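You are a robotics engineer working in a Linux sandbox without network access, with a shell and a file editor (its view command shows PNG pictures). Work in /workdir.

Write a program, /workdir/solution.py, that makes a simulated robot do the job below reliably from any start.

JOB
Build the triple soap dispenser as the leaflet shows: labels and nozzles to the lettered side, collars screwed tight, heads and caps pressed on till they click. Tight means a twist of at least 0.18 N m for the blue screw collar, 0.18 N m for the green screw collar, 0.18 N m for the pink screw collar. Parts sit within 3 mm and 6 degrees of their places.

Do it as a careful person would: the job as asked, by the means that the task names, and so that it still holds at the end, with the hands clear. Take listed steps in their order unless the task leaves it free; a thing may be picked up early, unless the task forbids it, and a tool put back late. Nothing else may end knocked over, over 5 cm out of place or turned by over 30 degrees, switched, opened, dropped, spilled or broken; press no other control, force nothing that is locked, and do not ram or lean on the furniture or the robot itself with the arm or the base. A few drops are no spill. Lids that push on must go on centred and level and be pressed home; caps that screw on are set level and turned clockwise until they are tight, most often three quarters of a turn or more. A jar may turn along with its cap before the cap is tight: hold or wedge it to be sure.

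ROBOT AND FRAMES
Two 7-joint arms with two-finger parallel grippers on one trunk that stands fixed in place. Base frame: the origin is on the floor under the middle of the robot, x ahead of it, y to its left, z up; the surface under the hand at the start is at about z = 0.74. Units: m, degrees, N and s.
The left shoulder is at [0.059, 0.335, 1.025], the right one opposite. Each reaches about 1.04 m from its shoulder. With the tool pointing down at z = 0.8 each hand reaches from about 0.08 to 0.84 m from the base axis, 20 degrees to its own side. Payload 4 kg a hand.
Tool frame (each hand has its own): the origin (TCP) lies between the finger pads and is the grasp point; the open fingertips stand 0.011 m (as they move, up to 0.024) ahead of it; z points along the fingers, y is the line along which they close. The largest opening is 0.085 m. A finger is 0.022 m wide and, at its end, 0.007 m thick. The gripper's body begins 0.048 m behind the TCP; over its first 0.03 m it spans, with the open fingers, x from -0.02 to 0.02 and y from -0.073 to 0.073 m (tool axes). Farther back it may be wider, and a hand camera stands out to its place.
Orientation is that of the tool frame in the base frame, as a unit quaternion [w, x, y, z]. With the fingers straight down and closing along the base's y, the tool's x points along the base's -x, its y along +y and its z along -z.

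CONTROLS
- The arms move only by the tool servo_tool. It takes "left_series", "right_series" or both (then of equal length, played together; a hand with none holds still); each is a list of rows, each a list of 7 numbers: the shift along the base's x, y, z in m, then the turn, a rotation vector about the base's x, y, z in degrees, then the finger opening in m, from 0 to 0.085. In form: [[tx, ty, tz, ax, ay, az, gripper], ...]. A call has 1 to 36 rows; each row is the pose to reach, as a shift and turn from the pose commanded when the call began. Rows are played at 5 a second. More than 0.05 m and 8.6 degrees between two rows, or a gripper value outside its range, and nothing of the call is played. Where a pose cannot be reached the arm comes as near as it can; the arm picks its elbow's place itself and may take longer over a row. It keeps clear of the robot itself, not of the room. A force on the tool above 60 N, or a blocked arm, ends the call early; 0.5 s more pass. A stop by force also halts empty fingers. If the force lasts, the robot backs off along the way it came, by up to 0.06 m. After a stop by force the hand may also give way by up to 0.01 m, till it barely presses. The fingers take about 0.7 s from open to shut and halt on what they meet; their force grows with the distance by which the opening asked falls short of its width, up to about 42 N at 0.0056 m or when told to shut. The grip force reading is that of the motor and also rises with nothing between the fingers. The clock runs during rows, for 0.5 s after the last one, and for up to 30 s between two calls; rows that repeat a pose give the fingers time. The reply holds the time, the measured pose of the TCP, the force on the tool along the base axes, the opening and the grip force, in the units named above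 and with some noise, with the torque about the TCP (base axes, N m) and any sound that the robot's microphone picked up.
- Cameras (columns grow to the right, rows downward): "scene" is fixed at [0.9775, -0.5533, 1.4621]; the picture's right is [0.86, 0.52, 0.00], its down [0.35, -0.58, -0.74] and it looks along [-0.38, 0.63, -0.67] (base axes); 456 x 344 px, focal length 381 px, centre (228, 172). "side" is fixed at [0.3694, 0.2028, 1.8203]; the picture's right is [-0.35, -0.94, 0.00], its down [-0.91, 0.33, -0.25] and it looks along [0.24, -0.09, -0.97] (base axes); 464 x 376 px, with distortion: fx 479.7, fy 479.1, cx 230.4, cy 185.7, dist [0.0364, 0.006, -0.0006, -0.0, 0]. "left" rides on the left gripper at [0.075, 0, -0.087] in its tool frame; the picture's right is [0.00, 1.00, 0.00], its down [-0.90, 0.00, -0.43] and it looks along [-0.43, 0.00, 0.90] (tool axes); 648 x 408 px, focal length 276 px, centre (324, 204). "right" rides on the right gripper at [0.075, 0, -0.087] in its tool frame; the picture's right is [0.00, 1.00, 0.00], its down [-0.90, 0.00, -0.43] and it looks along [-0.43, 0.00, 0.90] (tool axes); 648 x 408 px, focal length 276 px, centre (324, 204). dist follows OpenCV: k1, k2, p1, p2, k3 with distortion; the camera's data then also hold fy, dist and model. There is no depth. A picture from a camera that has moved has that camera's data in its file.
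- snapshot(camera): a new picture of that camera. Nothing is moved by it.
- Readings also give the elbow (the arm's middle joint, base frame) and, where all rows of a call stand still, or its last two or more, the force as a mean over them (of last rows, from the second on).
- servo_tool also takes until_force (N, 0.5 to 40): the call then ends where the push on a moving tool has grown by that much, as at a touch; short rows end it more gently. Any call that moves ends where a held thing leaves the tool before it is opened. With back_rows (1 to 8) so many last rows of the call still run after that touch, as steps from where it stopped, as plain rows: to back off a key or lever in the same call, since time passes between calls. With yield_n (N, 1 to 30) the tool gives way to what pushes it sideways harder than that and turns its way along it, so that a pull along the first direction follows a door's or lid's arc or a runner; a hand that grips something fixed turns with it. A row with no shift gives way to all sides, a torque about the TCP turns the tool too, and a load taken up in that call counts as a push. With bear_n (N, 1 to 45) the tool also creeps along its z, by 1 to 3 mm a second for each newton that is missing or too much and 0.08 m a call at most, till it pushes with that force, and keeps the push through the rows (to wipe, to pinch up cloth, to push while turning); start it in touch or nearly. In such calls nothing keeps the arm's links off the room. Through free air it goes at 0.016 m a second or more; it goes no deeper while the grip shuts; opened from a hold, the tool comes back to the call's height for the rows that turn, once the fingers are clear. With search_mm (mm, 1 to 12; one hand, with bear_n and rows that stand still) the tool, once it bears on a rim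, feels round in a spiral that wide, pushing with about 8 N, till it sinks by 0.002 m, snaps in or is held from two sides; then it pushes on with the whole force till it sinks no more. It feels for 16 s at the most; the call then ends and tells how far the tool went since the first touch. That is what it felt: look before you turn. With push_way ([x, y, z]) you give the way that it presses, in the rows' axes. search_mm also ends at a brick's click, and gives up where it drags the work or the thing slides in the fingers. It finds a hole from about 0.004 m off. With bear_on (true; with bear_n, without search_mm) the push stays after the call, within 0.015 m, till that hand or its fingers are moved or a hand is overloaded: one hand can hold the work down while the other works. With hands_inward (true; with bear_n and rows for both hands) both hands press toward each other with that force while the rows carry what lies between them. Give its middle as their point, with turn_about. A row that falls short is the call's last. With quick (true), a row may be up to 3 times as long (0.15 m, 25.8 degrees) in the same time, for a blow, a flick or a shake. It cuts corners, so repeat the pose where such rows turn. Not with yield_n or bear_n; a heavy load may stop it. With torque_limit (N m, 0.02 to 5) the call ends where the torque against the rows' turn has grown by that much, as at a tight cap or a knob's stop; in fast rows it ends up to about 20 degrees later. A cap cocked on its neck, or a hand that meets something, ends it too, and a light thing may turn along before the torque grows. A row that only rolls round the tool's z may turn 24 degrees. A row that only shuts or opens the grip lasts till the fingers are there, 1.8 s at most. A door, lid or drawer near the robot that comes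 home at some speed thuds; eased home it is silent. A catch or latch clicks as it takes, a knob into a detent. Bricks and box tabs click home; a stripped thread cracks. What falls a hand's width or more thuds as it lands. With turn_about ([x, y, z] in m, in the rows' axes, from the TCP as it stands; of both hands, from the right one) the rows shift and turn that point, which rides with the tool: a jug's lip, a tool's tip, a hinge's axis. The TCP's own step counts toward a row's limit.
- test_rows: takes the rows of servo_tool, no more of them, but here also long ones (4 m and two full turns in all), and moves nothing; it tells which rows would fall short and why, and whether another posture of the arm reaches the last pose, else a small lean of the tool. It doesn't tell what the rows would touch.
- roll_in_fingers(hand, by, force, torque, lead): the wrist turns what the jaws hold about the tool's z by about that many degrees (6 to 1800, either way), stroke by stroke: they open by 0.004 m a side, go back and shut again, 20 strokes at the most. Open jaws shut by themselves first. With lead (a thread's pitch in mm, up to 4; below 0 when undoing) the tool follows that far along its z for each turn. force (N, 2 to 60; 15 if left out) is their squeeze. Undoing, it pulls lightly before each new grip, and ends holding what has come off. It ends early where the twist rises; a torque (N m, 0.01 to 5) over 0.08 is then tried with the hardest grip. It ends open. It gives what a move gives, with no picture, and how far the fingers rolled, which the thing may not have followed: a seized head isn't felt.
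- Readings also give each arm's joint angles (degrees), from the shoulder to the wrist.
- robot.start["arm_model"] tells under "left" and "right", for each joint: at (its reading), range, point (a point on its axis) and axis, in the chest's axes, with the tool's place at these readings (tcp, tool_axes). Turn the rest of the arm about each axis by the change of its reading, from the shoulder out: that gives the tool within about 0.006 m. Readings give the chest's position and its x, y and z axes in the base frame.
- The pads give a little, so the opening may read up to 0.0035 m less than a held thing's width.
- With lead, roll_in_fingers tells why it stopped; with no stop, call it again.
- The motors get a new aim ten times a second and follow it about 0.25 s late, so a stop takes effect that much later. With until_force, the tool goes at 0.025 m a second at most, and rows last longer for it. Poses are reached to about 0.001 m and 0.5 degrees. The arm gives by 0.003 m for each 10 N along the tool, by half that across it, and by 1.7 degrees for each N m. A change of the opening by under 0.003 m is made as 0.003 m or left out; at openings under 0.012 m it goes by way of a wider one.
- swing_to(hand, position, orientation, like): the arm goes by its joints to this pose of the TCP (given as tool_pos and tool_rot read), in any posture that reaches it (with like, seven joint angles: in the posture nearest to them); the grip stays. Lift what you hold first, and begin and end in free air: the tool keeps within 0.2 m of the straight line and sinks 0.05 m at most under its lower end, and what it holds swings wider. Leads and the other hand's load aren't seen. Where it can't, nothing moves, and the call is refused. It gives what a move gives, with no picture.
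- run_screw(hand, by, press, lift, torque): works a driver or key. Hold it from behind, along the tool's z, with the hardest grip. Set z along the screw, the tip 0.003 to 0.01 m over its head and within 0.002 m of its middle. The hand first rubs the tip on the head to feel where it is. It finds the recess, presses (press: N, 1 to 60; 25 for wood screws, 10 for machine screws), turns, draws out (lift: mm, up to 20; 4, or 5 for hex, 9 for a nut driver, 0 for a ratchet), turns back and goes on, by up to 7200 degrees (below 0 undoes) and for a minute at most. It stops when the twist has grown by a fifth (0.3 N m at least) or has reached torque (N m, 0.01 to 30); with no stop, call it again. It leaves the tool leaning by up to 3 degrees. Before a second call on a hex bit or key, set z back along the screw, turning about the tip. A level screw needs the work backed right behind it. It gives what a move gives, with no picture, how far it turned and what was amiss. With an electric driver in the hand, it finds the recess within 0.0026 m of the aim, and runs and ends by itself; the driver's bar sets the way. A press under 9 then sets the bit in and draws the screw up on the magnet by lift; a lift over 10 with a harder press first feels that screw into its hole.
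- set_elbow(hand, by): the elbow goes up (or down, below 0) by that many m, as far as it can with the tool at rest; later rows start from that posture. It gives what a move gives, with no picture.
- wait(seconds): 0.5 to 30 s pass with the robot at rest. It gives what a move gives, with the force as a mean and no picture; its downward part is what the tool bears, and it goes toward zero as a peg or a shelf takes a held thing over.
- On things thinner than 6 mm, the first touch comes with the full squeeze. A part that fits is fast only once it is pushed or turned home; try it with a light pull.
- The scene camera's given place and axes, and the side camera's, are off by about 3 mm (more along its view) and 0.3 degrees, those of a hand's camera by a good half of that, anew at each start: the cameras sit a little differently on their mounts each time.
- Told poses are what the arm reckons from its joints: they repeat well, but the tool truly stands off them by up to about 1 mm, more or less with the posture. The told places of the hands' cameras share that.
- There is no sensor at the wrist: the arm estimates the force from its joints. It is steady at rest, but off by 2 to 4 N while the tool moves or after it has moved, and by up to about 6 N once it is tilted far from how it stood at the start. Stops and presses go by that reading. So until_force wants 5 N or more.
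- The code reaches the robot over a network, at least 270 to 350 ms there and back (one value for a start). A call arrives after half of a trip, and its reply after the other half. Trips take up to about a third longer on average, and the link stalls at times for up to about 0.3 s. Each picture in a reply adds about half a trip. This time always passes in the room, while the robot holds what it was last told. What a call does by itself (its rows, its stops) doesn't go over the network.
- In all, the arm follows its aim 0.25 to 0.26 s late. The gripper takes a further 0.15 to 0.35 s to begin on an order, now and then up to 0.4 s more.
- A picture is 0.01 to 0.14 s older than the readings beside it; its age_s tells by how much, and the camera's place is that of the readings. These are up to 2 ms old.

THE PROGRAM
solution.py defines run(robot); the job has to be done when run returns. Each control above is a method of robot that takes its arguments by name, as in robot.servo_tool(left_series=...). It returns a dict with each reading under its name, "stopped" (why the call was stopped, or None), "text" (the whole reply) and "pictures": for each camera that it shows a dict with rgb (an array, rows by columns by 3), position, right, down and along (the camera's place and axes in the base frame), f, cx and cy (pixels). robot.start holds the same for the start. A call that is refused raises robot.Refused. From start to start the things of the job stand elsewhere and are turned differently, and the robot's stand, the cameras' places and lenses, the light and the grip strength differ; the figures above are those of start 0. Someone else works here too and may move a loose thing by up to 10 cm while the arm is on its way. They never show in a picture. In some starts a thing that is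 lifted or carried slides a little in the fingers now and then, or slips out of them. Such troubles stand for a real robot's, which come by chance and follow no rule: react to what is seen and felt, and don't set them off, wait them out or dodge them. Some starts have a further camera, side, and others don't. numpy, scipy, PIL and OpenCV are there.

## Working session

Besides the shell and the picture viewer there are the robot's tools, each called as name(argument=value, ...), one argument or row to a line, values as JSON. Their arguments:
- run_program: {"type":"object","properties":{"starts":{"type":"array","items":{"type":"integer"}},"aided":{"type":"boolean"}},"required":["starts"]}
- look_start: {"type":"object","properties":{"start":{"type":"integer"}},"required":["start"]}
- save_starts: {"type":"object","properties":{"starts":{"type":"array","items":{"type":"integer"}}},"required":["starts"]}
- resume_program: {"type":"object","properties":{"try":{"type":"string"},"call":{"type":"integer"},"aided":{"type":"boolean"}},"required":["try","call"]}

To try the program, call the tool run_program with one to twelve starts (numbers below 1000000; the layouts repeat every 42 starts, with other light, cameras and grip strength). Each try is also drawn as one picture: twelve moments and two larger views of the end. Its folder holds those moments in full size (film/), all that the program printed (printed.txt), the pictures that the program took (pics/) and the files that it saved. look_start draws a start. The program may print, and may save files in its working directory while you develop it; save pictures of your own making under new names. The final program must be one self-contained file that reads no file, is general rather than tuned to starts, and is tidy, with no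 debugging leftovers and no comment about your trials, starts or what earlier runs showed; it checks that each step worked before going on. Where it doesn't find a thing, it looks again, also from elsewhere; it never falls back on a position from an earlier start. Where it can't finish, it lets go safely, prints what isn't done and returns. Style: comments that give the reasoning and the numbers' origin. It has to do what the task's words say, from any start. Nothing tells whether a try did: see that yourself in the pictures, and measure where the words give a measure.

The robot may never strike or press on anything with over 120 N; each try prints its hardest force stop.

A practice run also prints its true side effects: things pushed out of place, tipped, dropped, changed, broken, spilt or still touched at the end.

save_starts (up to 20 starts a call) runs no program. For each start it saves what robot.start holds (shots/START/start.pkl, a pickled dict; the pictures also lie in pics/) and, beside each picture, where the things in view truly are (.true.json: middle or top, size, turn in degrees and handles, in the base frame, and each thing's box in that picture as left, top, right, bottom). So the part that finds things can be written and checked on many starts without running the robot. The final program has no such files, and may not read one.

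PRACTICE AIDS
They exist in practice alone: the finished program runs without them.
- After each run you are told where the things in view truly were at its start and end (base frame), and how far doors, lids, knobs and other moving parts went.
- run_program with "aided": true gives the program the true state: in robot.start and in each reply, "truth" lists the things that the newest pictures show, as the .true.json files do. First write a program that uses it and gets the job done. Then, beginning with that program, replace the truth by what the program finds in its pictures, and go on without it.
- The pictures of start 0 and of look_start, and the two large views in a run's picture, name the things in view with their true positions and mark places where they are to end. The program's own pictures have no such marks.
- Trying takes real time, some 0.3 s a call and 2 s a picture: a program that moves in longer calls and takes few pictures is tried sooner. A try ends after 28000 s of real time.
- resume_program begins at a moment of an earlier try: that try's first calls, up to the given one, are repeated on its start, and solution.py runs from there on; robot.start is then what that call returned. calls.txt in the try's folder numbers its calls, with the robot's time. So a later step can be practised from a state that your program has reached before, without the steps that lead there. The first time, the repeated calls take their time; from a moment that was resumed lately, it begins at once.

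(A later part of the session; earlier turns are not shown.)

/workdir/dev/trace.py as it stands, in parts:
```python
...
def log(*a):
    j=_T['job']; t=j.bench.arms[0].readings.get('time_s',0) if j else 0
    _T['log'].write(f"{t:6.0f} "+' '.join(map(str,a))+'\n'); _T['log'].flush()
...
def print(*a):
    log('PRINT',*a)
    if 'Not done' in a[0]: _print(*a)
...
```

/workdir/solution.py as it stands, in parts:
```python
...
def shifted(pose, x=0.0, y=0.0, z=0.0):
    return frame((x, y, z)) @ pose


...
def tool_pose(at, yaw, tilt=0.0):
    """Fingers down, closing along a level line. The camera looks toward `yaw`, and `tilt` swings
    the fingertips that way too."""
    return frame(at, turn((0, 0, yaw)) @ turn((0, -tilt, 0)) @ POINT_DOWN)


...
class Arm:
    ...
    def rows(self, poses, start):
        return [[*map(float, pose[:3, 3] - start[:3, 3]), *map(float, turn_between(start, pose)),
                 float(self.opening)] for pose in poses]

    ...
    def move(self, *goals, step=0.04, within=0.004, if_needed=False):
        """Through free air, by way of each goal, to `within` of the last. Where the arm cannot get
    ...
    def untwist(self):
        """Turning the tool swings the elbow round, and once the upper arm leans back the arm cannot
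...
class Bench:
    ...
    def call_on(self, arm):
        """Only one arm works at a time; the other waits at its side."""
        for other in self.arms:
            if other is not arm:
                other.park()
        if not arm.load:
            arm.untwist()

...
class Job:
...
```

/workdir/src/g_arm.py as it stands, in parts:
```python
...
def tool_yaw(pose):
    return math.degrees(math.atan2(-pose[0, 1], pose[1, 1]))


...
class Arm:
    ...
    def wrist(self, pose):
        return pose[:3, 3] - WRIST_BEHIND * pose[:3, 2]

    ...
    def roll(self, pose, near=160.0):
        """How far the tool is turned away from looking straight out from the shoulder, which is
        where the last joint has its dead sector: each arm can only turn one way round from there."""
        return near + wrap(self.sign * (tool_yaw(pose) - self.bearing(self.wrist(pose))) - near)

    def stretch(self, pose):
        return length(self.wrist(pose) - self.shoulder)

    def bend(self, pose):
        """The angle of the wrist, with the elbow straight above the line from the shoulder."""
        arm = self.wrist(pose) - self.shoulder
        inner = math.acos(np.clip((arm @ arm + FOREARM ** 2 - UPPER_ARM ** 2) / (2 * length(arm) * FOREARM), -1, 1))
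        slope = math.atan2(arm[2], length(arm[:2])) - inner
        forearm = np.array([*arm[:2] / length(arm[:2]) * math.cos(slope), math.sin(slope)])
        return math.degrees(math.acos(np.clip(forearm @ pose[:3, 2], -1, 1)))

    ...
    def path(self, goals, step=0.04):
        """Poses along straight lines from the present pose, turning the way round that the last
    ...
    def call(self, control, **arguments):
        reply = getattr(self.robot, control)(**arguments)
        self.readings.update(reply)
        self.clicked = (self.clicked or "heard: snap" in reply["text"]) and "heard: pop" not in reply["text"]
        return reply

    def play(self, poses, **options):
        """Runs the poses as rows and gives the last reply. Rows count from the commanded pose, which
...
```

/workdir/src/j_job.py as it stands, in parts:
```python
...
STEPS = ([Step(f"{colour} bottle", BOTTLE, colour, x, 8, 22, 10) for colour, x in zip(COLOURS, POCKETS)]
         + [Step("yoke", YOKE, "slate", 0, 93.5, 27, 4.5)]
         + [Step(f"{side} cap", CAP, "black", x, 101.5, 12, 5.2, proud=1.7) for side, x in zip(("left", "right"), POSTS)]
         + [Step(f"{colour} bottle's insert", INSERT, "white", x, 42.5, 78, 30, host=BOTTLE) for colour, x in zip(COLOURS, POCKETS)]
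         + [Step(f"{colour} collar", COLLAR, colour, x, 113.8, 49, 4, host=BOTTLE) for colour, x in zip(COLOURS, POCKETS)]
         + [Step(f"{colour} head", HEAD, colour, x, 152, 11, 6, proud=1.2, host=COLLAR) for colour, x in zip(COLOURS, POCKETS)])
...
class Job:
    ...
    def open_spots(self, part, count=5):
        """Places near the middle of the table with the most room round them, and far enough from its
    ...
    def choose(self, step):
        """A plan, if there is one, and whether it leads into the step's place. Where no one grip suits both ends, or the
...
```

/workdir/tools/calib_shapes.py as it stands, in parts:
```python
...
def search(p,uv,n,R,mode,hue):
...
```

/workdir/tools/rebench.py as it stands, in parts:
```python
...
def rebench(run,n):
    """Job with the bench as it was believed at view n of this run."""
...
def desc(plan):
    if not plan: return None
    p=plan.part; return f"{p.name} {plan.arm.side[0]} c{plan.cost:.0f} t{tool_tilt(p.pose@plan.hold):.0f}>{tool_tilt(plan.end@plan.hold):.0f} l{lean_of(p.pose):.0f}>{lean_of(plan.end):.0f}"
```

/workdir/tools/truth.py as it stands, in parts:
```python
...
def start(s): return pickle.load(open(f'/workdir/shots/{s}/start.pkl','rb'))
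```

```bash
cd /workdir; grep -E "TAKE|SET DOWN|FOUND|PRINT|true-|reply|DRAG|TOP" runs/028_start117/log.txt | awk '$1>1900' | cut -c1-170 | tail -62; cat src/f_fallen.py | sed -n 60,143p
```

```text
  2926 # 259 left take true-lying [-0.3 -0.6 -0.7] tilt 91 / 91
  2940 SET DOWN -0.5
  2970 FOUND pink head [ 0.534 -0.016  0.752] 90
  2970 TAKE pink head right cost 14.3 tilt -30 40 lean 90 20 roll 34 54
  2988 # 264 right take true-lying [ 0.2  0.5 -0.6] tilt 90 / 90
  2998 # 265 right take true-lying [ 0.8  0.3 -0.6] tilt 90 / 90
  3013 SET DOWN -1.1
  3047 FOUND pink head [ 0.539 -0.02   0.752] 92
  3047 TAKE pink head right cost 16.6 tilt -24 48 lean 92 20 roll 28 57
  3058 # 270 right take true-lying [-0.  -0.6 -0.7] tilt 90 / 92
  3068 # 271 right take true-lying [ 0.4 -0.3 -0.7] tilt 90 / 92
  3083 SET DOWN -1.7
  3088   reply servo_tool [] ["right hand out of reach, approached as far as the arm can: row 4 (row 4: the arm would meet the robot's body; short by 0.009 m and 0.0 degr
  3089   reply servo_tool [] ["right hand out of reach, approached as far as the arm can: row 1 (row 1: the arm would meet the robot's body; short by 0.01 m and 0.0 degre
  3090   reply servo_tool [] ["right hand out of reach, approached as far as the arm can: row 1 (row 1: the arm would meet the robot's body; short by 0.01 m and 0.0 degre
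  3091 PRINT Setback: the arm fell short
  3096   reply servo_tool [] ["right hand out of reach, approached as far as the arm can: row 1 (row 1: the arm would meet the robot's body; short by 0.017 m and 0.0 degr
  3097   reply servo_tool [] ["right hand out of reach, approached as far as the arm can: row 1 (row 1: the arm would meet the robot's body; short by 0.017 m and 0.0 degr
  3098   reply servo_tool [] ["right hand out of reach, approached as far as the arm can: row 1 (row 1: the arm would meet the robot's body; short by 0.017 m and 0.0 degr
  3101   reply servo_tool [] ["right hand out of reach, approached as far as the arm can: row 1 (row 1: the arm would meet the robot's body; short by 0.018 m and 0.0 degr
  3102   reply servo_tool [] ["right hand out of reach, approached as far as the arm can: row 1 (row 1: the arm would meet the robot's body; short by 0.018 m and 0.0 degr
  3103   reply servo_tool [] ["right hand out of reach, approached as far as the arm can: row 1 (row 1: the arm would meet the robot's body; short by 0.018 m and 0.0 degr
  3104 PRINT Setback: the arm fell short
  3108   reply servo_tool [] ["right hand out of reach, approached as far as the arm can: row 1 (row 1: the arm would meet the robot's body; short by 0.017 m and 0.0 degr
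  3110   reply servo_tool [] ["right hand out of reach, approached as far as the arm can: row 1 (row 1: the arm would meet the robot's body; short by 0.017 m and 0.0 degr
  3110   reply servo_tool [] ["right hand out of reach, approached as far as the arm can: row 1 (row 1: the arm would meet the robot's body; short by 0.017 m and 0.0 degr
  3113   reply servo_tool [] ["right hand out of reach, approached as far as the arm can: row 1 (row 1: the arm would meet the robot's body; short by 0.017 m and 0.0 degr
  3114   reply servo_tool [] ["right hand out of reach, approached as far as the arm can: row 1 (row 1: the arm would meet the robot's body; short by 0.017 m and 0.0 degr
  3115   reply servo_tool [] ["right hand out of reach, approached as far as the arm can: row 1 (row 1: the arm would meet the robot's body; short by 0.017 m and 0.0 degr
  3116 PRINT Setback: the arm fell short
  3121   reply servo_tool [] ["right hand out of reach, approached as far as the arm can: row 1 (row 1: the arm would meet the robot's body; short by 0.02 m and 0.0 degre
  3122   reply servo_tool [] ["right hand out of reach, approached as far as the arm can: row 1 (row 1: the arm would meet the robot's body; short by 0.02 m and 0.0 degre
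  3123   reply servo_tool [] ["right hand out of reach, approached as far as the arm can: row 1 (row 1: the arm would meet the robot's body; short by 0.02 m and 0.0 degre
  3126   reply servo_tool [] ["right hand out of reach, approached as far as the arm can: row 1 (row 1: the arm would meet the robot's body; short by 0.018 m and 0.0 degr
  3127   reply servo_tool [] ["right hand out of reach, approached as far as the arm can: row 1 (row 1: the arm would meet the robot's body; short by 0.018 m and 0.0 degr
  3128   reply servo_tool [] ["right hand out of reach, approached as far as the arm can: row 1 (row 1: the arm would meet the robot's body; short by 0.018 m and 0.0 degr
  3129 PRINT Setback: the arm fell short
  3133   reply servo_tool [] ["right hand out of reach, approached as far as the arm can: row 1 (row 1: the arm would meet the robot's body; short by 0.02 m and 0.0 degre
  3134   reply servo_tool [] ["right hand out of reach, approached as far as the arm can: row 1 (row 1: the arm would meet the robot's body; short by 0.02 m and 0.0 degre
  3135   reply servo_tool [] ["right hand out of reach, approached as far as the arm can: row 1 (row 1: the arm would meet the robot's body; short by 0.02 m and 0.0 degre
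  3138   reply servo_tool [] ["right hand out of reach, approached as far as the arm can: row 1 (row 1: the arm would meet the robot's body; short by 0.018 m and 0.0 degr
  3139   reply servo_tool [] ["right hand out of reach, approached as far as the arm can: row 1 (row 1: the arm would meet the robot's body; short by 0.018 m and 0.0 degr
  3140   reply servo_tool [] ["right hand out of reach, approached as far as the arm can: row 1 (row 1: the arm would meet the robot's body; short by 0.018 m and 0.0 degr
  3141 PRINT Setback: the arm fell short
  3146   reply servo_tool [] ["right hand out of reach, approached as far as the arm can: row 1 (row 1: the arm would meet the robot's body; short by 0.02 m and 0.0 degre
  3147   reply servo_tool [] ["right hand out of reach, approached as far as the arm can: row 1 (row 1: the arm would meet the robot's body; short by 0.02 m and 0.0 degre
  3148   reply servo_tool [] ["right hand out of reach, approached as far as the arm can: row 1 (row 1: the arm would meet the robot's body; short by 0.02 m and 0.0 degre
  3150   reply servo_tool [] ["right hand out of reach, approached as far as the arm can: row 1 (row 1: the arm would meet the robot's body; short by 0.018 m and 0.0 degr
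  3151   reply servo_tool [] ["right hand out of reach, approached as far as the arm can: row 1 (row 1: the arm would meet the robot's body; short by 0.018 m and 0.0 degr
  3152   reply servo_tool [] ["right hand out of reach, approached as far as the arm can: row 1 (row 1: the arm would meet the robot's body; short by 0.018 m and 0.0 degr
  3154 PRINT Setback: the arm fell short
  3158   reply servo_tool [] ["right hand out of reach, approached as far as the arm can: row 1 (row 1: the arm would meet the robot's body; short by 0.02 m and 0.0 degre
  3159   reply servo_tool [] ["right hand out of reach, approached as far as the arm can: row 1 (row 1: the arm would meet the robot's body; short by 0.02 m and 0.0 degre
  3160   reply servo_tool [] ["right hand out of reach, approached as far as the arm can: row 1 (row 1: the arm would meet the robot's body; short by 0.02 m and 0.0 degre
  3163   reply servo_tool [] ["right hand out of reach, approached as far as the arm can: row 1 (row 1: the arm would meet the robot's body; short by 0.018 m and 0.0 degr
  3164   reply servo_tool [] ["right hand out of reach, approached as far as the arm can: row 1 (row 1: the arm would meet the robot's body; short by 0.018 m and 0.0 degr
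  3165   reply servo_tool [] ["right hand out of reach, approached as far as the arm can: row 1 (row 1: the arm would meet the robot's body; short by 0.018 m and 0.0 degr
  3166 PRINT Setback: the arm fell short
  3166 PRINT Stopped, because it went wrong too often. Not done: pink head.
  3167   reply servo_tool [] ["right hand out of reach, approached as far as the arm can: row 1 (row 1: the arm would meet the robot's body; short by 0.02 m and 0.0 degre
  3168   reply servo_tool [] ["right hand out of reach, approached as far as the arm can: row 1 (row 1: the arm would meet the robot's body; short by 0.02 m and 0.0 degre
  3169   reply servo_tool [] ["right hand out of reach, approached as far as the arm can: row 1 (row 1: the arm would meet the robot's body; short by 0.02 m and 0.0 degre


def rough_poses(part, views, known, point, count=8):
    """The unlike poses near this point whose outlines take in most of the part's colour."""
    kind, ranked, poses = part.kind, [], []
    windows = [Window(view, part, known, point, kind.size / 20) for view in views]
    shifts = np.stack(np.mgrid[-13:14, -13:14, -8:9], axis=-1).reshape(-1, 3) * kind.size / 16
    cells = [window.cells(point + shifts)[None] for window in windows]
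    step, spin = kind.steps
    for lean in kind.leans:
        ways = np.linspace(0, 360, max(1, round(360 * math.sin(math.radians(lean)) / step)), endpoint=False)
        for way, about in itertools.product(ways, np.arange(0, kind.outline_period, spin) if kind.period else [0]):
            pose = frame(point, turn((0, 0, way)) @ turn((0, lean, 0)) @ turn((0, 0, about))) @ frame(-kind.middle)
            votes = sum(cv2.remap(cv2.filter2D(window.votes, -1, window.outline(kind, pose)[20:-20, 20:-20], borderType=cv2.BORDER_CONSTANT),
                                  at, None, cv2.INTER_LINEAR)[0] for window, at in zip(windows, cells))
            votes[carry(pose, kind.cloud)[:, 2].min() + shifts[:, 2] < TABLE - kind.size / 16] = -np.inf
            ranked.append((votes.max(), shifted(pose, *shifts[votes.argmax()])))
    for _, pose in sorted(ranked, key=lambda entry: -entry[0]):
        if len(poses) < count and all(length(turn_between(pose, other)) > 1.2 * step for other in poses):
            poses.append(pose)
    return poses


def bore_shows(part, views):
    """From -1 to 1: whether the ends that face the cameras are open at the foot and shut at the top,
    as a cap's are. Its bore is half as bright as the face round it, or less."""
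    marks, ring = [], np.array([heading(angle) for angle in range(0, 360, 30)])
    for view, (z, sign) in itertools.product(views, ((0, -1), (part.kind.shape.height, 1))):
        way = view.pose[:3, 3] - part.middle
        if sign * way @ part.pose[:3, 2] > 0.4 * length(way):
            bore, face = (np.median(view.sample(view.rgb, view.project(carry(part.pose, r * ring + (0, 0, z)))[0][None]))
                          for r in (0.002, 0.0072))
            marks.append(sign * np.clip(4 * bore / (face + 0.01) - 3, -1, 1))
    return sum(marks) / max(len(marks), 1)


def unsupported(part, known):
    """By how much the part would be sunk into the table, or clear of all that could bear it."""
    gap = part.cloud[:, 2].min() - TABLE
    if gap > 0.002 and known:
        gap = min(gap, KDTree(np.concatenate([other.cloud for other in known])).query(part.cloud)[0].min())
    return max(0.0, abs(gap) - 0.002)


def recognise(part, views, known, point):
    """Looks for the part near this point and sets its pose; tells whether it was found. Outlines
    hardly tell top from bottom, so the best of them are fitted to the edges both ways up."""
    kind = part.kind
    point = carry(rough_poses(part, views, known, point)[0], kind.middle)
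    poses = rough_poses(part, views, known, point)
    poses += [pose @ frame(2 * kind.middle, turn((0, 180, 0))) for pose in poses[:3] if kind is not YOKE]
    windows = [Window(view, part, known, point, kind.size / 20) for view in views]
    fits = []
    for pose in poses:
        trial = part.at(pose)
        for reach in (max(kind.size / 7, 0.003), 0.003):
            fit = Fit([trial], views, known, (reach, reach, reach, *np.divide(kind.steps, 2)[[0, 0, 1]] * (1, 1, bool(kind.period))),
                      reach, pivot=trial.pose @ frame(kind.middle))
        masks = [window.outline(kind, trial.pose) for window in windows]
        fill = (sum((mask * window.votes).sum() for mask, window in zip(masks, windows))
                / max(sum((mask * window.free).sum() for mask, window in zip(masks, windows)), 1))
        bore = bore_shows(trial, views) if kind is CAP else 0.0
        fits.append((fit.support + fill / 4 + bore / 8 - unsupported(trial, known) / 0.02, fit, fill, trial.pose))
    fits.sort(key=lambda entry: -entry[0])
    score, fit, fill, pose = fits[0]
    log(part.name, [(round(float(a), 2), round(b.support, 2), b.count, round(float(c), 2), round(lean_of(p))) for a, b, c, p in fits[:4]])
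    if min(score, fit.support) < 0.45 or fit.support * fit.count < 45 or fill < -0.4:
        return False
    part.pose = settled(part.at(pose), views, known, fit.support)
    return True


def settled(part, views, known, support):
    """A free fit is off by up to 4 degrees and 2 mm. So the part is taken to stand upright, and to
    touch the table, where the edges allow that."""
    if lean_of(part.pose) < 12:
        trial = part.at(upright(*part.middle, yaw_of(part.pose)) @ frame(-part.kind.middle))
        if Fit([trial], views, known, on_table(0.002, 3 if part.kind.period else 0, 0.002), 0.002).support > support - 0.08:
            part = trial
    gap = part.cloud[:, 2].min() - TABLE
    if gap < 0.003:
        part.pose = shifted(part.pose, z=-gap)
        Fit([part], views, known, on_table(0.002, 0), 0.002)
    return part.pose
```

```bash
cd /workdir; ls runs/028_start117 | head; grep -nE "posture" runs/028_start117/log.txt | tail -3; awk '{print}' runs/028_start117/calls.txt | tail -3 | cut -c1-300; export OMP_NUM_THREADS=1 OPENBLAS_NUM_THREADS=1; cat > /tmp/a.py <<'E'
exec(open('/workdir/tools/rebench.py').read())
job,b,D=rebench('028_start117',271)
P=[p for p in b.loose if p.name=='pink head'][0]
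b.loose=[p for p in b.loose if p.pose is not None]
plan,_=job.choose(STEPS[-1]); print(desc(plan)); t=plan.end@plan.hold; a=plan.arm
print(t[:3,3].round(3),a.wrist(t).round(3),a.stretch(t),a.roll(t),tool_yaw(t),a.shoulder)
print(np.round(job.open_spots(P),2))
E
python /tmp/a.py; grep -E "TAKE|SET DOWN|FOUND" runs/028_start117/log.txt | awk '$1>2300' | cut -c1-120 | head -30
```

```text
calls.txt
film
film.png
log.txt
pics
printed.txt
solution.py
views.pkl
98:   210   posture left [-72.5, 55.0, -45.5, 125.9, -43.8, 1.9, 123.9] [0.1559, 0.6579, 1.2701]
99:   211   posture left [-72.5, 55.0, -45.5, 125.9, -43.8, 1.9, 123.9] [0.1559, 0.6579, 1.2701]
101:   213   posture left [-71.5, 48.6, -43.9, 125.8, -44.4, 7.5, 121.0] [0.152, 0.629, 1.307]
1549 3168.1 s servo_tool
1550 3169.1 s servo_tool
1551 3170.1 s servo_tool
pink head r c17 t-24>48 l92>20
[ 0.498 -0.01   0.766] [ 0.27  -0.01   0.975] 0.39143281380958306 56.689942276294545 1.4885220431801158e-15 [ 0.057  -0.3345  1.0247]
[[ 0.52 -0.01]
 [ 0.52  0.09]
 [ 0.62  0.01]
 [ 0.72  0.03]
 [ 0.52  0.33]]
  2323 FOUND blue head [0.637 0.015 0.753] 0
  2323 TAKE blue head right cost 1.4 tilt 0 0 lean 0 0 roll 202 280
  2380 TAKE green head right cost 1.4 tilt -10 -10 lean 0 0 roll 148 117
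  2437 TAKE pink head right cost 3.5 tilt 30 30 lean 0 0 roll 281 290
  2573 FOUND pink head [ 0.853 -0.353  0.747] 179
  2630 FOUND pink head [ 0.854 -0.359  0.747] 178
  2630 TAKE pink head right cost 40.8 tilt -17 -15 lean 178 180 roll 208 216
  2668 SET DOWN 0.6
  2701 FOUND pink head [0.619 0.01  0.747] 179
  2701 TAKE pink head left cost 20.8 tilt -46 45 lean 179 90 roll 275 283
  2738 SET DOWN 1.4
  2772 FOUND pink head [ 0.526 -0.008  0.752] 91
  2772 TAKE pink head right cost 12.6 tilt -31 40 lean 91 20 roll 104 116
  2813 SET DOWN -1.1
  2841 FOUND pink head [ 0.525 -0.025  0.752] 123
  2841 TAKE pink head right cost 18.4 tilt 11 -23 lean 123 90 roll 248 187
  2877 SET DOWN 1.9
  2908 FOUND pink head [ 0.523 -0.011  0.752] 91
  2908 TAKE pink head left cost 12.6 tilt -31 40 lean 91 20 roll 55 55
  2940 SET DOWN -0.5
  2970 FOUND pink head [ 0.534 -0.016  0.752] 90
  2970 TAKE pink head right cost 14.3 tilt -30 40 lean 90 20 roll 34 54
  3013 SET DOWN -1.1
  3047 FOUND pink head [ 0.539 -0.02   0.752] 92
  3047 TAKE pink head right cost 16.6 tilt -24 48 lean 92 20 roll 28 57
  3083 SET DOWN -1.7
```

```bash
cd /workdir; cat > tools/tumble.py <<'E'
import glob,sys,re
for f in sorted(glob.glob('/workdir/runs/'+sys.argv[1]+'/log.txt')):
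    t=None
    for l in open(f):
        w=l.split()
        if len(w)>3 and w[1]=='TAKE': t=l; sd=None
        if len(w)>3 and w[1]=='SET': sd=w[3]
        if len(w)>3 and w[1]=='FOUND' and t and sd:
            m=re.search(r'TAKE (.*) (left|right) cost (\S+) tilt (\S+) (\S+) lean (\S+) (\S+)',t)
            if m and m[1] in l and m[6]!=m[7]: print(m[1].split()[-1],f"{m[6]}>{m[7]} tilt {m[4]}>{m[5]} c{m[3]} dz {sd} => {w[-1]}",f.split('/')[-2][1:].replace('_start','.'),w[0]); t=None
E
python tools/tumble.py '02[5-8]_*' | sort
```

```text
bottle 62>0 tilt -10>53 c4.2 dz 0.5 => 0 27.122 265
bottle 65>0 tilt 35>-30 c4.8 dz 2.6 => 0 27.115 202
bottle 89>0 tilt -29>60 c10.0 dz 0.6 => 0 27.120 335
bottle 89>0 tilt -29>60 c6.1 dz 0.6 => 0 28.119 316
bottle 89>0 tilt -44>45 c7.3 dz 1.2 => 0 27.119 277
bottle 89>90 tilt -14>-15 c17.4 dz 1.5 => 90 28.114 339
bottle 90>0 tilt -30>60 c9.7 dz 0.8 => 0 28.117 462
bottle 90>0 tilt -37>53 c5.8 dz -0.1 => 0 28.114 404
bottle 90>0 tilt -38>53 c5.7 dz 0.4 => 0 28.123 417
bottle 90>0 tilt -38>53 c6.0 dz 1.3 => 0 28.117 245
bottle 90>0 tilt -38>53 c6.5 dz 2.0 => 0 27.114 364
bottle 91>0 tilt -31>60 c9.3 dz 0.8 => 0 27.121 232
bottle 91>90 tilt -14>-15 c24.9 dz 5.1 => 90 27.114 300
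cap 176>90 tilt -45>45 c25.7 dz -1.5 => 89 28.114 922
cap 176>90 tilt 44>-45 c25.1 dz -1.0 => 84 28.117 972
cap 84>0 tilt 47>-38 c9.6 dz -1.0 => 0 27.122 782
cap 84>20 tilt 24>-40 c7.4 dz -0.1 => 0 28.117 1028
cap 86>90 tilt 4>0 c18.0 dz 0.9 => 89 28.120 545
cap 87>20 tilt 27>-40 c8.5 dz -0.5 => 0 27.114 725
cap 87>90 tilt -18>-15 c18.6 dz 0.7 => 91 27.118 520
cap 88>20 tilt -35>33 c8.1 dz -0.6 => 0 28.117 851
cap 89>20 tilt -37>32 c8.6 dz -0.8 => 0 28.114 1003
cap 89>20 tilt 36>-33 c8.2 dz -1.0 => 0 28.120 610
cap 89>20 tilt 37>-33 c8.4 dz -1.2 => 0 27.121 898
cap 90>20 tilt -30>40 c8.9 dz -0.7 => 0 28.119 772
cap 91>20 tilt -38>33 c8.7 dz -0.6 => 0 28.116 699
cap 91>20 tilt 38>-32 c8.5 dz -1.1 => 160 27.118 583
cap 92>20 tilt -25>48 c14.9 dz -1.5 => 0 27.115 629
cap 93>20 tilt 41>-33 c10.4 dz -0.7 => 0 28.122 576
collar 179>90 tilt -44>45 c21.9 dz 1.5 => 90 27.114 1303
collar 179>90 tilt -45>45 c22.4 dz -0.9 => 89 27.115 1040
collar 179>90 tilt 44>-45 c21.3 dz 1.0 => 90 27.117 980
collar 179>90 tilt 44>-45 c21.8 dz -0.3 => 90 27.121 1286
collar 179>90 tilt 45>-45 c22.2 dz -0.0 => 91 28.120 1697
collar 179>90 tilt 45>-45 c22.6 dz -0.8 => 90 28.122 1064
collar 180>90 tilt 45>-45 c21.8 dz 0.5 => 91 27.118 1282
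collar 180>90 tilt 45>-45 c21.9 dz -0.9 => 90 28.117 1528
collar 89>20 tilt 29>-40 c7.1 dz 0.3 => 0 27.115 1105
collar 90>0 tilt -45>45 c6.7 dz -0.7 => 0 28.117 1592
collar 90>0 tilt -45>45 c6.7 dz 0.5 => 0 27.117 1056
collar 90>0 tilt 45>-45 c7.5 dz -0.5 => 0 28.122 1130
collar 90>0 tilt 45>-45 c8.3 dz -0.9 => 0 27.114 1378
collar 90>20 tilt -37>33 c7.3 dz 0.6 => 0 27.121 1346
collar 91>0 tilt 46>-45 c6.8 dz -1.1 => 0 28.120 1761
collar 91>20 tilt 31>-40 c8.0 dz -0.4 => 0 27.118 1338
head 123>90 tilt 11>-23 c18.4 dz 1.9 => 91 28.117 2908
head 175>90 tilt -41>53 c24.4 dz 0.3 => 78 27.121 1981
head 177>90 tilt -40>53 c22.2 dz -0.2 => 0 28.122 1894
head 178>180 tilt -17>-15 c40.8 dz 0.6 => 179 28.117 2701
head 178>90 tilt -44>45 c20.7 dz 0.9 => 94 28.114 2327
head 178>90 tilt -47>45 c21.0 dz 0.9 => 179 28.119 1858
head 178>90 tilt 44>-45 c22.3 dz -1.0 => 91 28.114 2761
head 179>90 tilt -45>45 c21.2 dz 2.5 => 89 28.119 1933
head 179>90 tilt -46>45 c20.8 dz 1.4 => 91 28.117 2772
head 179>90 tilt 45>-45 c21.2 dz 1.3 => 89 28.116 2003
head 180>90 tilt -45>45 c20.6 dz 0.5 => 178 28.114 2258
head 78>20 tilt 26>-33 c11.4 dz -1.1 => 0 27.121 2059
head 89>20 tilt -44>25 c12.0 dz -0.5 => 0 28.116 2078
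head 89>20 tilt -44>25 c12.1 dz -1.0 => 0 28.119 1994
head 90>20 tilt -23>48 c17.3 dz -1.7 => 91 28.114 2471
head 90>20 tilt -30>40 c14.3 dz -1.1 => 92 28.117 3047
head 90>20 tilt -30>40 c16.9 dz -0.4 => 0 28.117 2323
head 90>20 tilt 45>-25 c14.2 dz -1.2 => 0 27.122 1767
head 90>20 tilt 45>-25 c17.8 dz -0.2 => 0 27.115 1769
head 91>180 tilt -44>45 c45.5 dz 0.4 => 180 28.114 2188
head 91>20 tilt -23>48 c16.3 dz -1.2 => 93 28.114 2538
head 91>20 tilt -31>40 c12.6 dz -0.5 => 90 28.117 2970
head 91>20 tilt -31>40 c12.6 dz -1.1 => 123 28.117 2841
head 91>20 tilt -46>25 c12.2 dz -1.1 => 0 28.114 2821
head 92>20 tilt -25>48 c16.7 dz -0.6 => 178 28.114 2674
head 93>20 tilt -26>48 c16.7 dz -1.4 => 92 28.114 2606
head 94>20 tilt 34>-40 c12.9 dz -1.0 => 90 28.114 2402
insert 83>82 tilt 0>-1 c15.4 dz -0.1 => 83 27.114 991
insert 83>82 tilt 0>-1 c15.5 dz -0.8 => 83 28.114 1335
insert 83>82 tilt 0>0 c15.5 dz -0.7 => 82 28.116 1066
```

```bash
cd /workdir; cat > dev/probe.py <<'E'
def run(robot):
    job=Job(robot); b=job.bench; L,R=b.arms
    for a in (R,L): a.untwist()
    for arm in (R,L):
        b.call_on(arm)
        for tilt in (48,25):
            arm.move(tool_pose((0.6,-0.01*-arm.sign,0.95),0,tilt),within=0.01)
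            log(arm.side,tilt,arm.readings[arm.side+'_joint angles'],arm.readings[arm.side+'_elbow'])
            for wz in (0.95,1.0,1.1,1.2,1.3):
                line=''
                for wy in (-0.2,-0.1,0,0.1):
                    ok=None
                    for wx in (0.36,0.33,0.3,0.27,0.24,0.2,0.15):
                        t=tool_pose((0,0,0),0,tilt); t=shifted(t,*(np.array([wx,-arm.sign*wy,wz])-arm.wrist(t)))
                        r=robot.test_rows(**{arm.side+'_series':arm.rows([t],arm.pose)})
                        if 'would fall short' in r['text']:
                            ok=f"{wx}{'B' if 'body' in r['text'] else '?'}"; break
                    line+=f" {ok}"
                log(wz,line)
E
tools/build.sh dev/trace.py dev/probe.py; tail -30 solution.py | head -5; cat tools/build.sh
```

```text
    return r
Arm.call=_newcall
_run=run
def run(robot):
    t0=time.process_time()
#!/bin/bash
# usage: build.sh [extra files appended]
cd /workdir
python3 - "$@" <<'PY'
import sys,glob
parts=[open(f).read().strip('\n') for f in sorted(glob.glob('src/*.py'))+sys.argv[1:]]
open('solution.py','w').write('\n\n\n'.join(parts)+'\n')
PY
python3 -m py_compile solution.py
```

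run_program(
  starts=[117],
)

```text
start 117: the program crashed; ended at 15 s after 6 calls; force stops 0; side effects: none; picture: runs/029_start117/film.png
truly, at the start (base frame, m): dispenser stand middle [0.674, -0.158, 0.796], turned 18.0 degrees; blue dispenser bottle middle [0.517, 0.376, 0.796], turned 147.0 degrees; pump insert middle [0.789, -0.335, 0.812], turned -123.0 degrees; green dispenser bottle middle [0.745, 0.231, 0.796], turned 123.0 degrees; pump insert middle [0.761, -0.377, 0.812], turned -123.0 degrees; pink dispenser bottle middle [0.541, 0.212, 0.796], turned -21.0 degrees; pump insert middle [0.733, -0.418, 0.812], turned -123.0 degrees; yoke plate middle [0.651, 0.224, 0.758], turned -96.0 degrees; blue screw collar middle [0.543, -0.367, 0.749], turned -88.0 degrees; blue pump head middle [0.623, -0.52, 0.75], turned 32.0 degrees; green screw collar middle [0.746, -0.539, 0.749], turned -75.0 degrees; green pump head middle [0.483, -0.082, 0.75], turned 4.0 degrees; pink screw collar middle [0.669, 0.0, 0.749], turned 154.0 degrees; pink pump head middle [0.567, -0.303, 0.75], turned 9.0 degrees; lock cap middle [0.465, 0.112, 0.749], turned 131.0 degrees; lock cap middle [0.517, 0.295, 0.749], turned 126.0 degrees
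truly, at the end (base frame, m): dispenser stand middle [0.674, -0.158, 0.796], turned 18.0 degrees; blue dispenser bottle middle [0.517, 0.376, 0.796], turned 147.0 degrees; pump insert middle [0.789, -0.335, 0.812], turned -123.0 degrees; green dispenser bottle middle [0.745, 0.231, 0.796], turned 123.0 degrees; pump insert middle [0.761, -0.377, 0.812], turned -123.0 degrees; pink dispenser bottle middle [0.541, 0.212, 0.796], turned -21.0 degrees; pump insert middle [0.733, -0.418, 0.812], turned -123.0 degrees; yoke plate middle [0.651, 0.224, 0.758], turned -96.0 degrees; blue screw collar middle [0.543, -0.367, 0.749], turned -88.0 degrees; blue pump head middle [0.623, -0.52, 0.75], turned 32.0 degrees; green screw collar middle [0.746, -0.539, 0.749], turned -75.0 degrees; green pump head middle [0.483, -0.082, 0.75], turned 4.0 degrees; pink screw collar middle [0.669, 0.0, 0.749], turned 154.0 degrees; pink pump head middle [0.567, -0.303, 0.75], turned 9.0 degrees; lock cap middle [0.465, 0.112, 0.749], turned 131.0 degrees; lock cap middle [0.517, 0.295, 0.749], turned 126.0 degrees
Traceback (most recent call last):
  File "solution.py", line 2182, in run
    arm.move(tool_pose((0.6,-0.01*-arm.sign,0.95),0,tilt),within=0.01)
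    ~~~~~~~~^^^^^^^^^^^^^^^^^^^^^^^^^^^^^^^^^^^^^^^^^^^^^^^^^^^^^^^^^^
  File "solution.py", line 1082, in move
    raise Setback("the arm fell short")
<run_path>.Setback: the arm fell short
```

```bash
cd /workdir; cut -c1-260 runs/029_start117/log.txt
```

```text
    12   reply servo_tool [] ['right hand out of reach, approached as far as the arm can: row 10 (row 10: joint 6 at its end (1 is at the shoulder); short by 0.006 m and 6.0 degrees']
    13   reply servo_tool [] ['right hand out of reach, approached as far as the arm can: row 1 (row 1: joint 6 at its end (1 is at the shoulder); short by 0.005 m and 4.0 degrees)']
    14   reply servo_tool [] ['right hand out of reach, approached as far as the arm can: row 1 (row 1: joint 6 at its end (1 is at the shoulder); short by 0.004 m and 3.0 degrees)']
    15   reply servo_tool [] ['right hand out of reach, approached as far as the arm can: row 2 (row 2: joint 6 at its end (1 is at the shoulder); short by 0.004 m and 3.0 degrees)']
```

```bash
cd /workdir; export OMP_NUM_THREADS=1; python - <<'E'
exec(open('/workdir/tools/rebench.py').read())
st=start(117%42)
for s in ('left','right'):
    m=st['arm_model'][s]; print(s,np.round(m['range'],0).tolist(),np.round(m['at'],0)); 
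print(np.round(st['arm_model']['right']['point'],3),np.round(st['arm_model']['right']['axis'],2))
print(st['right_joint angles'],st['right_tool_pos'],st['right_elbow'])
E
cat runs/029_start117/calls.txt; grep -h "would meet" runs/0*/log.txt | wc -l; grep -l "would meet" runs/0*/log.txt; grep -ho "joint [0-9] at its end" runs/02[1-8]*/log.txt | sort | uniq -c;  grep -c "fell short" runs/02[78]*/log.txt | grep -v ":0"
```

```text
left [[-175.0, 175.0], [-126.0, 126.0], [-175.0, 175.0], [2.0, 145.0], [-175.0, 175.0], [-117.0, 117.0], [-175.0, 175.0]] [  9.  20. -27.  84.   9.  78. 143.]
right [[-175.0, 175.0], [-126.0, 126.0], [-175.0, 175.0], [2.0, 145.0], [-175.0, 175.0], [-117.0, 117.0], [-175.0, 175.0]] [-33.  34. -71.  90.  33.  79. 139.]
[[ 0.06  -0.33  -0.128]
 [ 0.057 -0.334  0.   ]
 [ 0.153 -0.404  0.174]
 [ 0.249 -0.464  0.351]
 [ 0.4   -0.326  0.314]
 [ 0.479 -0.258  0.294]
 [ 0.479 -0.257  0.126]] [[ 0.    0.    1.  ]
 [ 0.55  0.84  0.  ]
 [-0.47  0.31 -0.83]
 [-0.47  0.7   0.53]
 [-0.74 -0.64  0.19]
 [-0.66  0.76 -0.  ]
 [-0.   -0.    1.  ]]
[-33.0, 34.2, -70.6, 90.5, 32.7, 78.7, 139.1] [0.479, -0.2571, 1.0089] [0.2489, -0.4639, 1.3761]
1 3.9 s servo_tool
2 8.8 s servo_tool
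3 11.6 s servo_tool
4 12.7 s servo_tool
5 13.7 s servo_tool
6 14.9 s servo_tool
97
runs/023_start50/log.txt
runs/027_start119/log.txt
runs/028_start117/log.txt
     12 joint 4 at its end
     26 joint 6 at its end
runs/027_start114/log.txt:1
runs/027_start119/log.txt:17
runs/028_start114/log.txt:1
runs/028_start117/log.txt:7
runs/028_start122/log.txt:1
```

```bash
cd /workdir; cat > dev/probe.py <<'E'
def run(robot):
    job=Job(robot); b=job.bench; L,R=b.arms
    def st(tag,arm,r=None):
        log(tag,np.round(arm.readings[arm.side+'_joint angles']).astype(int),np.round(arm.readings[arm.side+'_elbow'],2),np.round(arm.wrist(arm.pose),2),round(arm.bend(arm.pose)))
    def go(tag,arm,t):
        arm.play(arm.path([t])); st(tag,arm)
    arm=R; b.call_on(arm); st('start',arm)
    go('down',arm,tool_pose((0.6,0.01,0.95),0,0))
    for tilt in (16,32,48): go(tilt,arm,tool_pose((0.6,0.01,0.95),0,tilt))
    arm.call('set_elbow',hand=arm.side,by=0.2); st('elbow',arm)
    go('near',arm,tool_pose((0.5,-0.01,0.9),0,48))
    arm.call('set_elbow',hand=arm.side,by=0.2); st('elbow',arm)
    go('nearer',arm,tool_pose((0.45,-0.01,0.9),0,48))
    go('up',arm,tool_pose((0.45,-0.01,0.98),0,48))
    go('flat',arm,tool_pose((0.5,-0.01,0.95),0,0))
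    for yaw in (-60,-120,-180,-230,-120,0):
        go(f'yaw{yaw}',arm,tool_pose((0.5,-0.01,0.95),yaw,0))
        for tilt in (45,-45,0): go(f'  t{tilt}',arm,tool_pose((0.5,-0.01,0.95),yaw,tilt))
E
tools/build.sh dev/trace.py dev/probe.py
```

```text
(no output)
```

run_program(
  starts=[117],
)

```text
start 117: the program ran to its end; ended at 93 s after 37 calls; force stops 0; side effects: none; picture: runs/030_start117/film.png
truly, at the start (base frame, m): dispenser stand middle [0.674, -0.158, 0.796], turned 18.0 degrees; blue dispenser bottle middle [0.517, 0.376, 0.796], turned 147.0 degrees; pump insert middle [0.789, -0.335, 0.812], turned -123.0 degrees; green dispenser bottle middle [0.745, 0.231, 0.796], turned 123.0 degrees; pump insert middle [0.761, -0.377, 0.812], turned -123.0 degrees; pink dispenser bottle middle [0.541, 0.212, 0.796], turned -21.0 degrees; pump insert middle [0.733, -0.418, 0.812], turned -123.0 degrees; yoke plate middle [0.651, 0.224, 0.758], turned -96.0 degrees; blue screw collar middle [0.543, -0.367, 0.749], turned -88.0 degrees; blue pump head middle [0.623, -0.52, 0.75], turned 32.0 degrees; green screw collar middle [0.746, -0.539, 0.749], turned -75.0 degrees; green pump head middle [0.483, -0.082, 0.75], turned 4.0 degrees; pink screw collar middle [0.669, 0.0, 0.749], turned 154.0 degrees; pink pump head middle [0.567, -0.303, 0.75], turned 9.0 degrees; lock cap middle [0.465, 0.112, 0.749], turned 131.0 degrees; lock cap middle [0.517, 0.295, 0.749], turned 126.0 degrees
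truly, at the end (base frame, m): dispenser stand middle [0.674, -0.158, 0.796], turned 18.0 degrees; blue dispenser bottle middle [0.517, 0.376, 0.796], turned 147.0 degrees; pump insert middle [0.789, -0.335, 0.812], turned -123.0 degrees; green dispenser bottle middle [0.745, 0.231, 0.796], turned 123.0 degrees; pump insert middle [0.761, -0.377, 0.812], turned -123.0 degrees; pink dispenser bottle middle [0.541, 0.212, 0.796], turned -21.0 degrees; pump insert middle [0.733, -0.418, 0.812], turned -123.0 degrees; yoke plate middle [0.651, 0.224, 0.758], turned -96.0 degrees; blue screw collar middle [0.543, -0.367, 0.749], turned -88.0 degrees; blue pump head middle [0.623, -0.52, 0.75], turned 32.0 degrees; green screw collar middle [0.746, -0.539, 0.749], turned -75.0 degrees; green pump head middle [0.483, -0.082, 0.75], turned 4.0 degrees; pink screw collar middle [0.669, 0.0, 0.749], turned 154.0 degrees; pink pump head middle [0.567, -0.303, 0.75], turned 9.0 degrees; lock cap middle [0.465, 0.112, 0.749], turned 131.0 degrees; lock cap middle [0.517, 0.295, 0.749], turned 126.0 degrees
```

```bash
cd /workdir; cut -c1-190 runs/030_start117/log.txt | sed 's/reply servo_tool \[\] \[.right hand out of reach, approached as far as the arm can//'
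```

```text
     4 start [  34   30   63   85  -26   81 -150] [ 0.24 -0.22  1.39] [ 0.51 -0.37  1.34] 75
    16 down [ 24  53 -25  45  20  86 139] [ 0.37 -0.2   1.28] [0.6  0.01 1.26] 84
    17 16 [ 26  42 -21  68  28  62 129] [ 0.31 -0.21  1.34] [0.52 0.01 1.25] 59
    19 32 [ 35  35 -11  86  43  43 109] [ 0.26 -0.2   1.37] [0.44 0.01 1.21] 40
    20 48 [ 61  34  20 101  64  25  77] [ 0.18 -0.12  1.37] [0.37 0.01 1.16] 35
    21   reply set_elbow ['hand', 'by'] ['right hand out of reach, approached as far as the arm can: row 1']
    21 elbow [ 61  34  20 101  64  25  77] [ 0.18 -0.12  1.37] [0.37 0.01 1.16] 35
    23 near [ 81  36  34 119  87  20  41] [ 0.1  -0.08  1.36] [ 0.27 -0.01  1.11] 39
    25   reply set_elbow ['hand', 'by'] ['right hand out of reach, approached as far as the arm can: row 1']
    25 elbow [ 60  33   4 118  92  36  41] [ 0.18 -0.14  1.38] [ 0.27 -0.01  1.11] 39
    26 nearer [ 65  30   2 122  89  41  38] [ 0.16 -0.14  1.39] [ 0.22 -0.01  1.11] 42
    28 up [ 62  20  -1 117  73  44  60] [ 0.13 -0.2   1.42] [ 0.22 -0.01  1.19] 44
    30 flat [ 20  40 -30  72  20  73 130] [ 0.31 -0.24  1.35] [ 0.5  -0.01  1.26] 71
    32 yaw-60 [ 27  38 -16  73  10  71  76] [ 0.29 -0.22  1.36] [ 0.5  -0.01  1.26] 71
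    34   t45 [57 50  0 64 39 90 55] [ 0.24 -0.06  1.3 ] [0.39 0.18 1.17] 91
    38   t-45 [ -5  49 -35  76 -20  69 107] [ 0.38 -0.36  1.3 ] [ 0.61 -0.2   1.17] 79
    40   t0 [ 27  37 -16  73  10  71  76] [ 0.29 -0.22  1.36] [ 0.5  -0.01  1.26] 71
    42 yaw-120 [35 36 -2 74  2 70 23] [ 0.27 -0.19  1.37] [ 0.5  -0.01  1.26] 70
    44   : row 5 (row 5: joint 6 at its end (1 is at the shoulder); short by 0.001 m and 8.0 degrees)']
    44   t45 [ 45  62  16  29  -2 117  26] [ 0.33 -0.07  1.22] [0.58 0.12 1.22] 118
    48   t-45 [-14  31 -48 118 -50   4  86] [ 0.26 -0.39  1.39] [ 0.39 -0.2   1.17] 26
    50   t0 [44 36 14 74 -8 71 30] [ 0.24 -0.16  1.36] [ 0.5  -0.01  1.26] 71
    53 yaw-180 [ 52  37  29  75 -18  72 -22] [ 0.22 -0.13  1.36] [ 0.5  -0.01  1.26] 70
    55   : row 5 (row 5: joint 6 at its end (1 is at the shoulder); short by 0.0 m and 5.0 degrees)']
    55   t45 [ 28  62   3  29 -19 117 -30] [ 0.39 -0.16  1.22] [ 0.67 -0.01  1.21] 117
    58   t-45 [ 92  33  54 115  29  15 -77] [ 0.06 -0.1   1.38] [ 0.28 -0.01  1.17] 37
    60   t0 [ 43  36  12  74  -7  71 -31] [ 0.25 -0.16  1.36] [ 0.5  -0.01  1.26] 71
    62 yaw-230 [ 50  37  25  74 -16  72 -74] [ 0.23 -0.14  1.36] [ 0.5  -0.01  1.26] 70
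    64   t45 [ 18  49   8  67 -45  91 -52] [ 0.36 -0.23  1.3 ] [ 0.64 -0.18  1.17] 88
    68   t-45 [  80   50   43   75   14   71 -103] [ 0.12 -0.01  1.29] [0.36 0.16 1.17] 82
    70   t0 [ 49  37  24  74 -15  72 -75] [ 0.23 -0.14  1.36] [ 0.5  -0.01  1.26] 71
    74 yaw-120 [34 36 -4 74  2 70 23] [ 0.27 -0.2   1.36] [ 0.5  -0.01  1.26] 71
    76   : row 5 (row 5: joint 6 at its end (1 is at the shoulder); short by 0.001 m and 8.0 degrees)']
    76   t45 [ 44  62  14  29   0 117  25] [ 0.33 -0.08  1.22] [0.58 0.12 1.22] 118
    79   t-45 [-14  31 -49 118 -47   3  84] [ 0.27 -0.39  1.39] [ 0.39 -0.2   1.17] 25
    81   t0 [42 36 12 74 -8 71 30] [ 0.25 -0.17  1.36] [ 0.5  -0.01  1.26] 71
    85 yaw0 [ 26  38 -18  73  12  71 136] [ 0.29 -0.22  1.36] [ 0.5  -0.01  1.26] 71
    88   t45 [ 77  27  29 114  62  25  73] [ 0.11 -0.14  1.4 ] [ 0.28 -0.01  1.17] 38
    91   : row 11 (row 11: joint 6 at its end (1 is at the shoulder); short by 0.001 m and 4.0 degrees']
    91   t-45 [ 23  64 -21  28  -1 117 142] [ 0.41 -0.19  1.21] [ 0.67 -0.01  1.21] 118
    93   t0 [ 25  38 -20  73  12  71 135] [ 0.3  -0.23  1.36] [ 0.5  -0.01  1.26] 71
```

```bash
cd /workdir; for f in runs/02[5-8]*/log.txt; do grep -H "posture left" $f | awk '{y=$(NF-1); sub(",","",y); if (y+0>0.58) print}' | sort -k13,13 -r | head -1; done | sed 's/runs\///; s/\/log.txt//' | cut -c1-150; sed -n 88,104p runs/028_start117/log.txt | cut -c1-200
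```

```text
027_start119:   183   posture left [-42.4, 63.5, -48.8, 109.5, -3.1, 5.8, 80.1] [0.3309, 0.5879, 1.217]
028_start117:   211   posture left [-72.5, 55.0, -45.5, 125.9, -43.8, 1.9, 123.9] [0.1559, 0.6579, 1.2701]
   191 FOUND blue bottle [0.522 0.409 0.764] 90
   191 TAKE blue bottle left cost 6.0 tilt -38 53 lean 90 0 roll 104 109
   191 travel 11 [0.918 0.915 0.915] 
   200 # 25 left take true-lying [-0.8  0.2 -0.1] tilt 90 / 90
   200 refit blue bottle [-0.3  0.3 -0. ] 0.67 75
   200 refit cap [ 0.  -0.5 -0. ] 1.0 60
   205   posture left [-71.1, 47.0, -42.8, 125.4, -45.5, 10.0, 121.6] [0.1519, 0.6209, 1.3149]
   207   posture left [-71.1, 47.0, -42.8, 125.4, -45.5, 10.0, 121.6] [0.1522, 0.62, 1.3151]
   207 # 26 left take true-lying [-0.5 -0.1 -0.1] tilt 90 / 90
   207 refit blue bottle [-0.1  0.2 -0.2] 0.48 67
   210   posture left [-72.5, 55.0, -45.5, 125.9, -43.8, 1.9, 123.9] [0.1559, 0.6579, 1.2701]
   211   posture left [-72.5, 55.0, -45.5, 125.9, -43.8, 1.9, 123.9] [0.1559, 0.6579, 1.2701]
   211 travel 20 [0.806 0.869 0.879] 
   213   posture left [-71.5, 48.6, -43.9, 125.8, -44.4, 7.5, 121.0] [0.152, 0.629, 1.307]
   221 SET DOWN 1.3
   226 travel 9 [0.926 0.922 0.916] 
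   231 # 27 left look_at 
```

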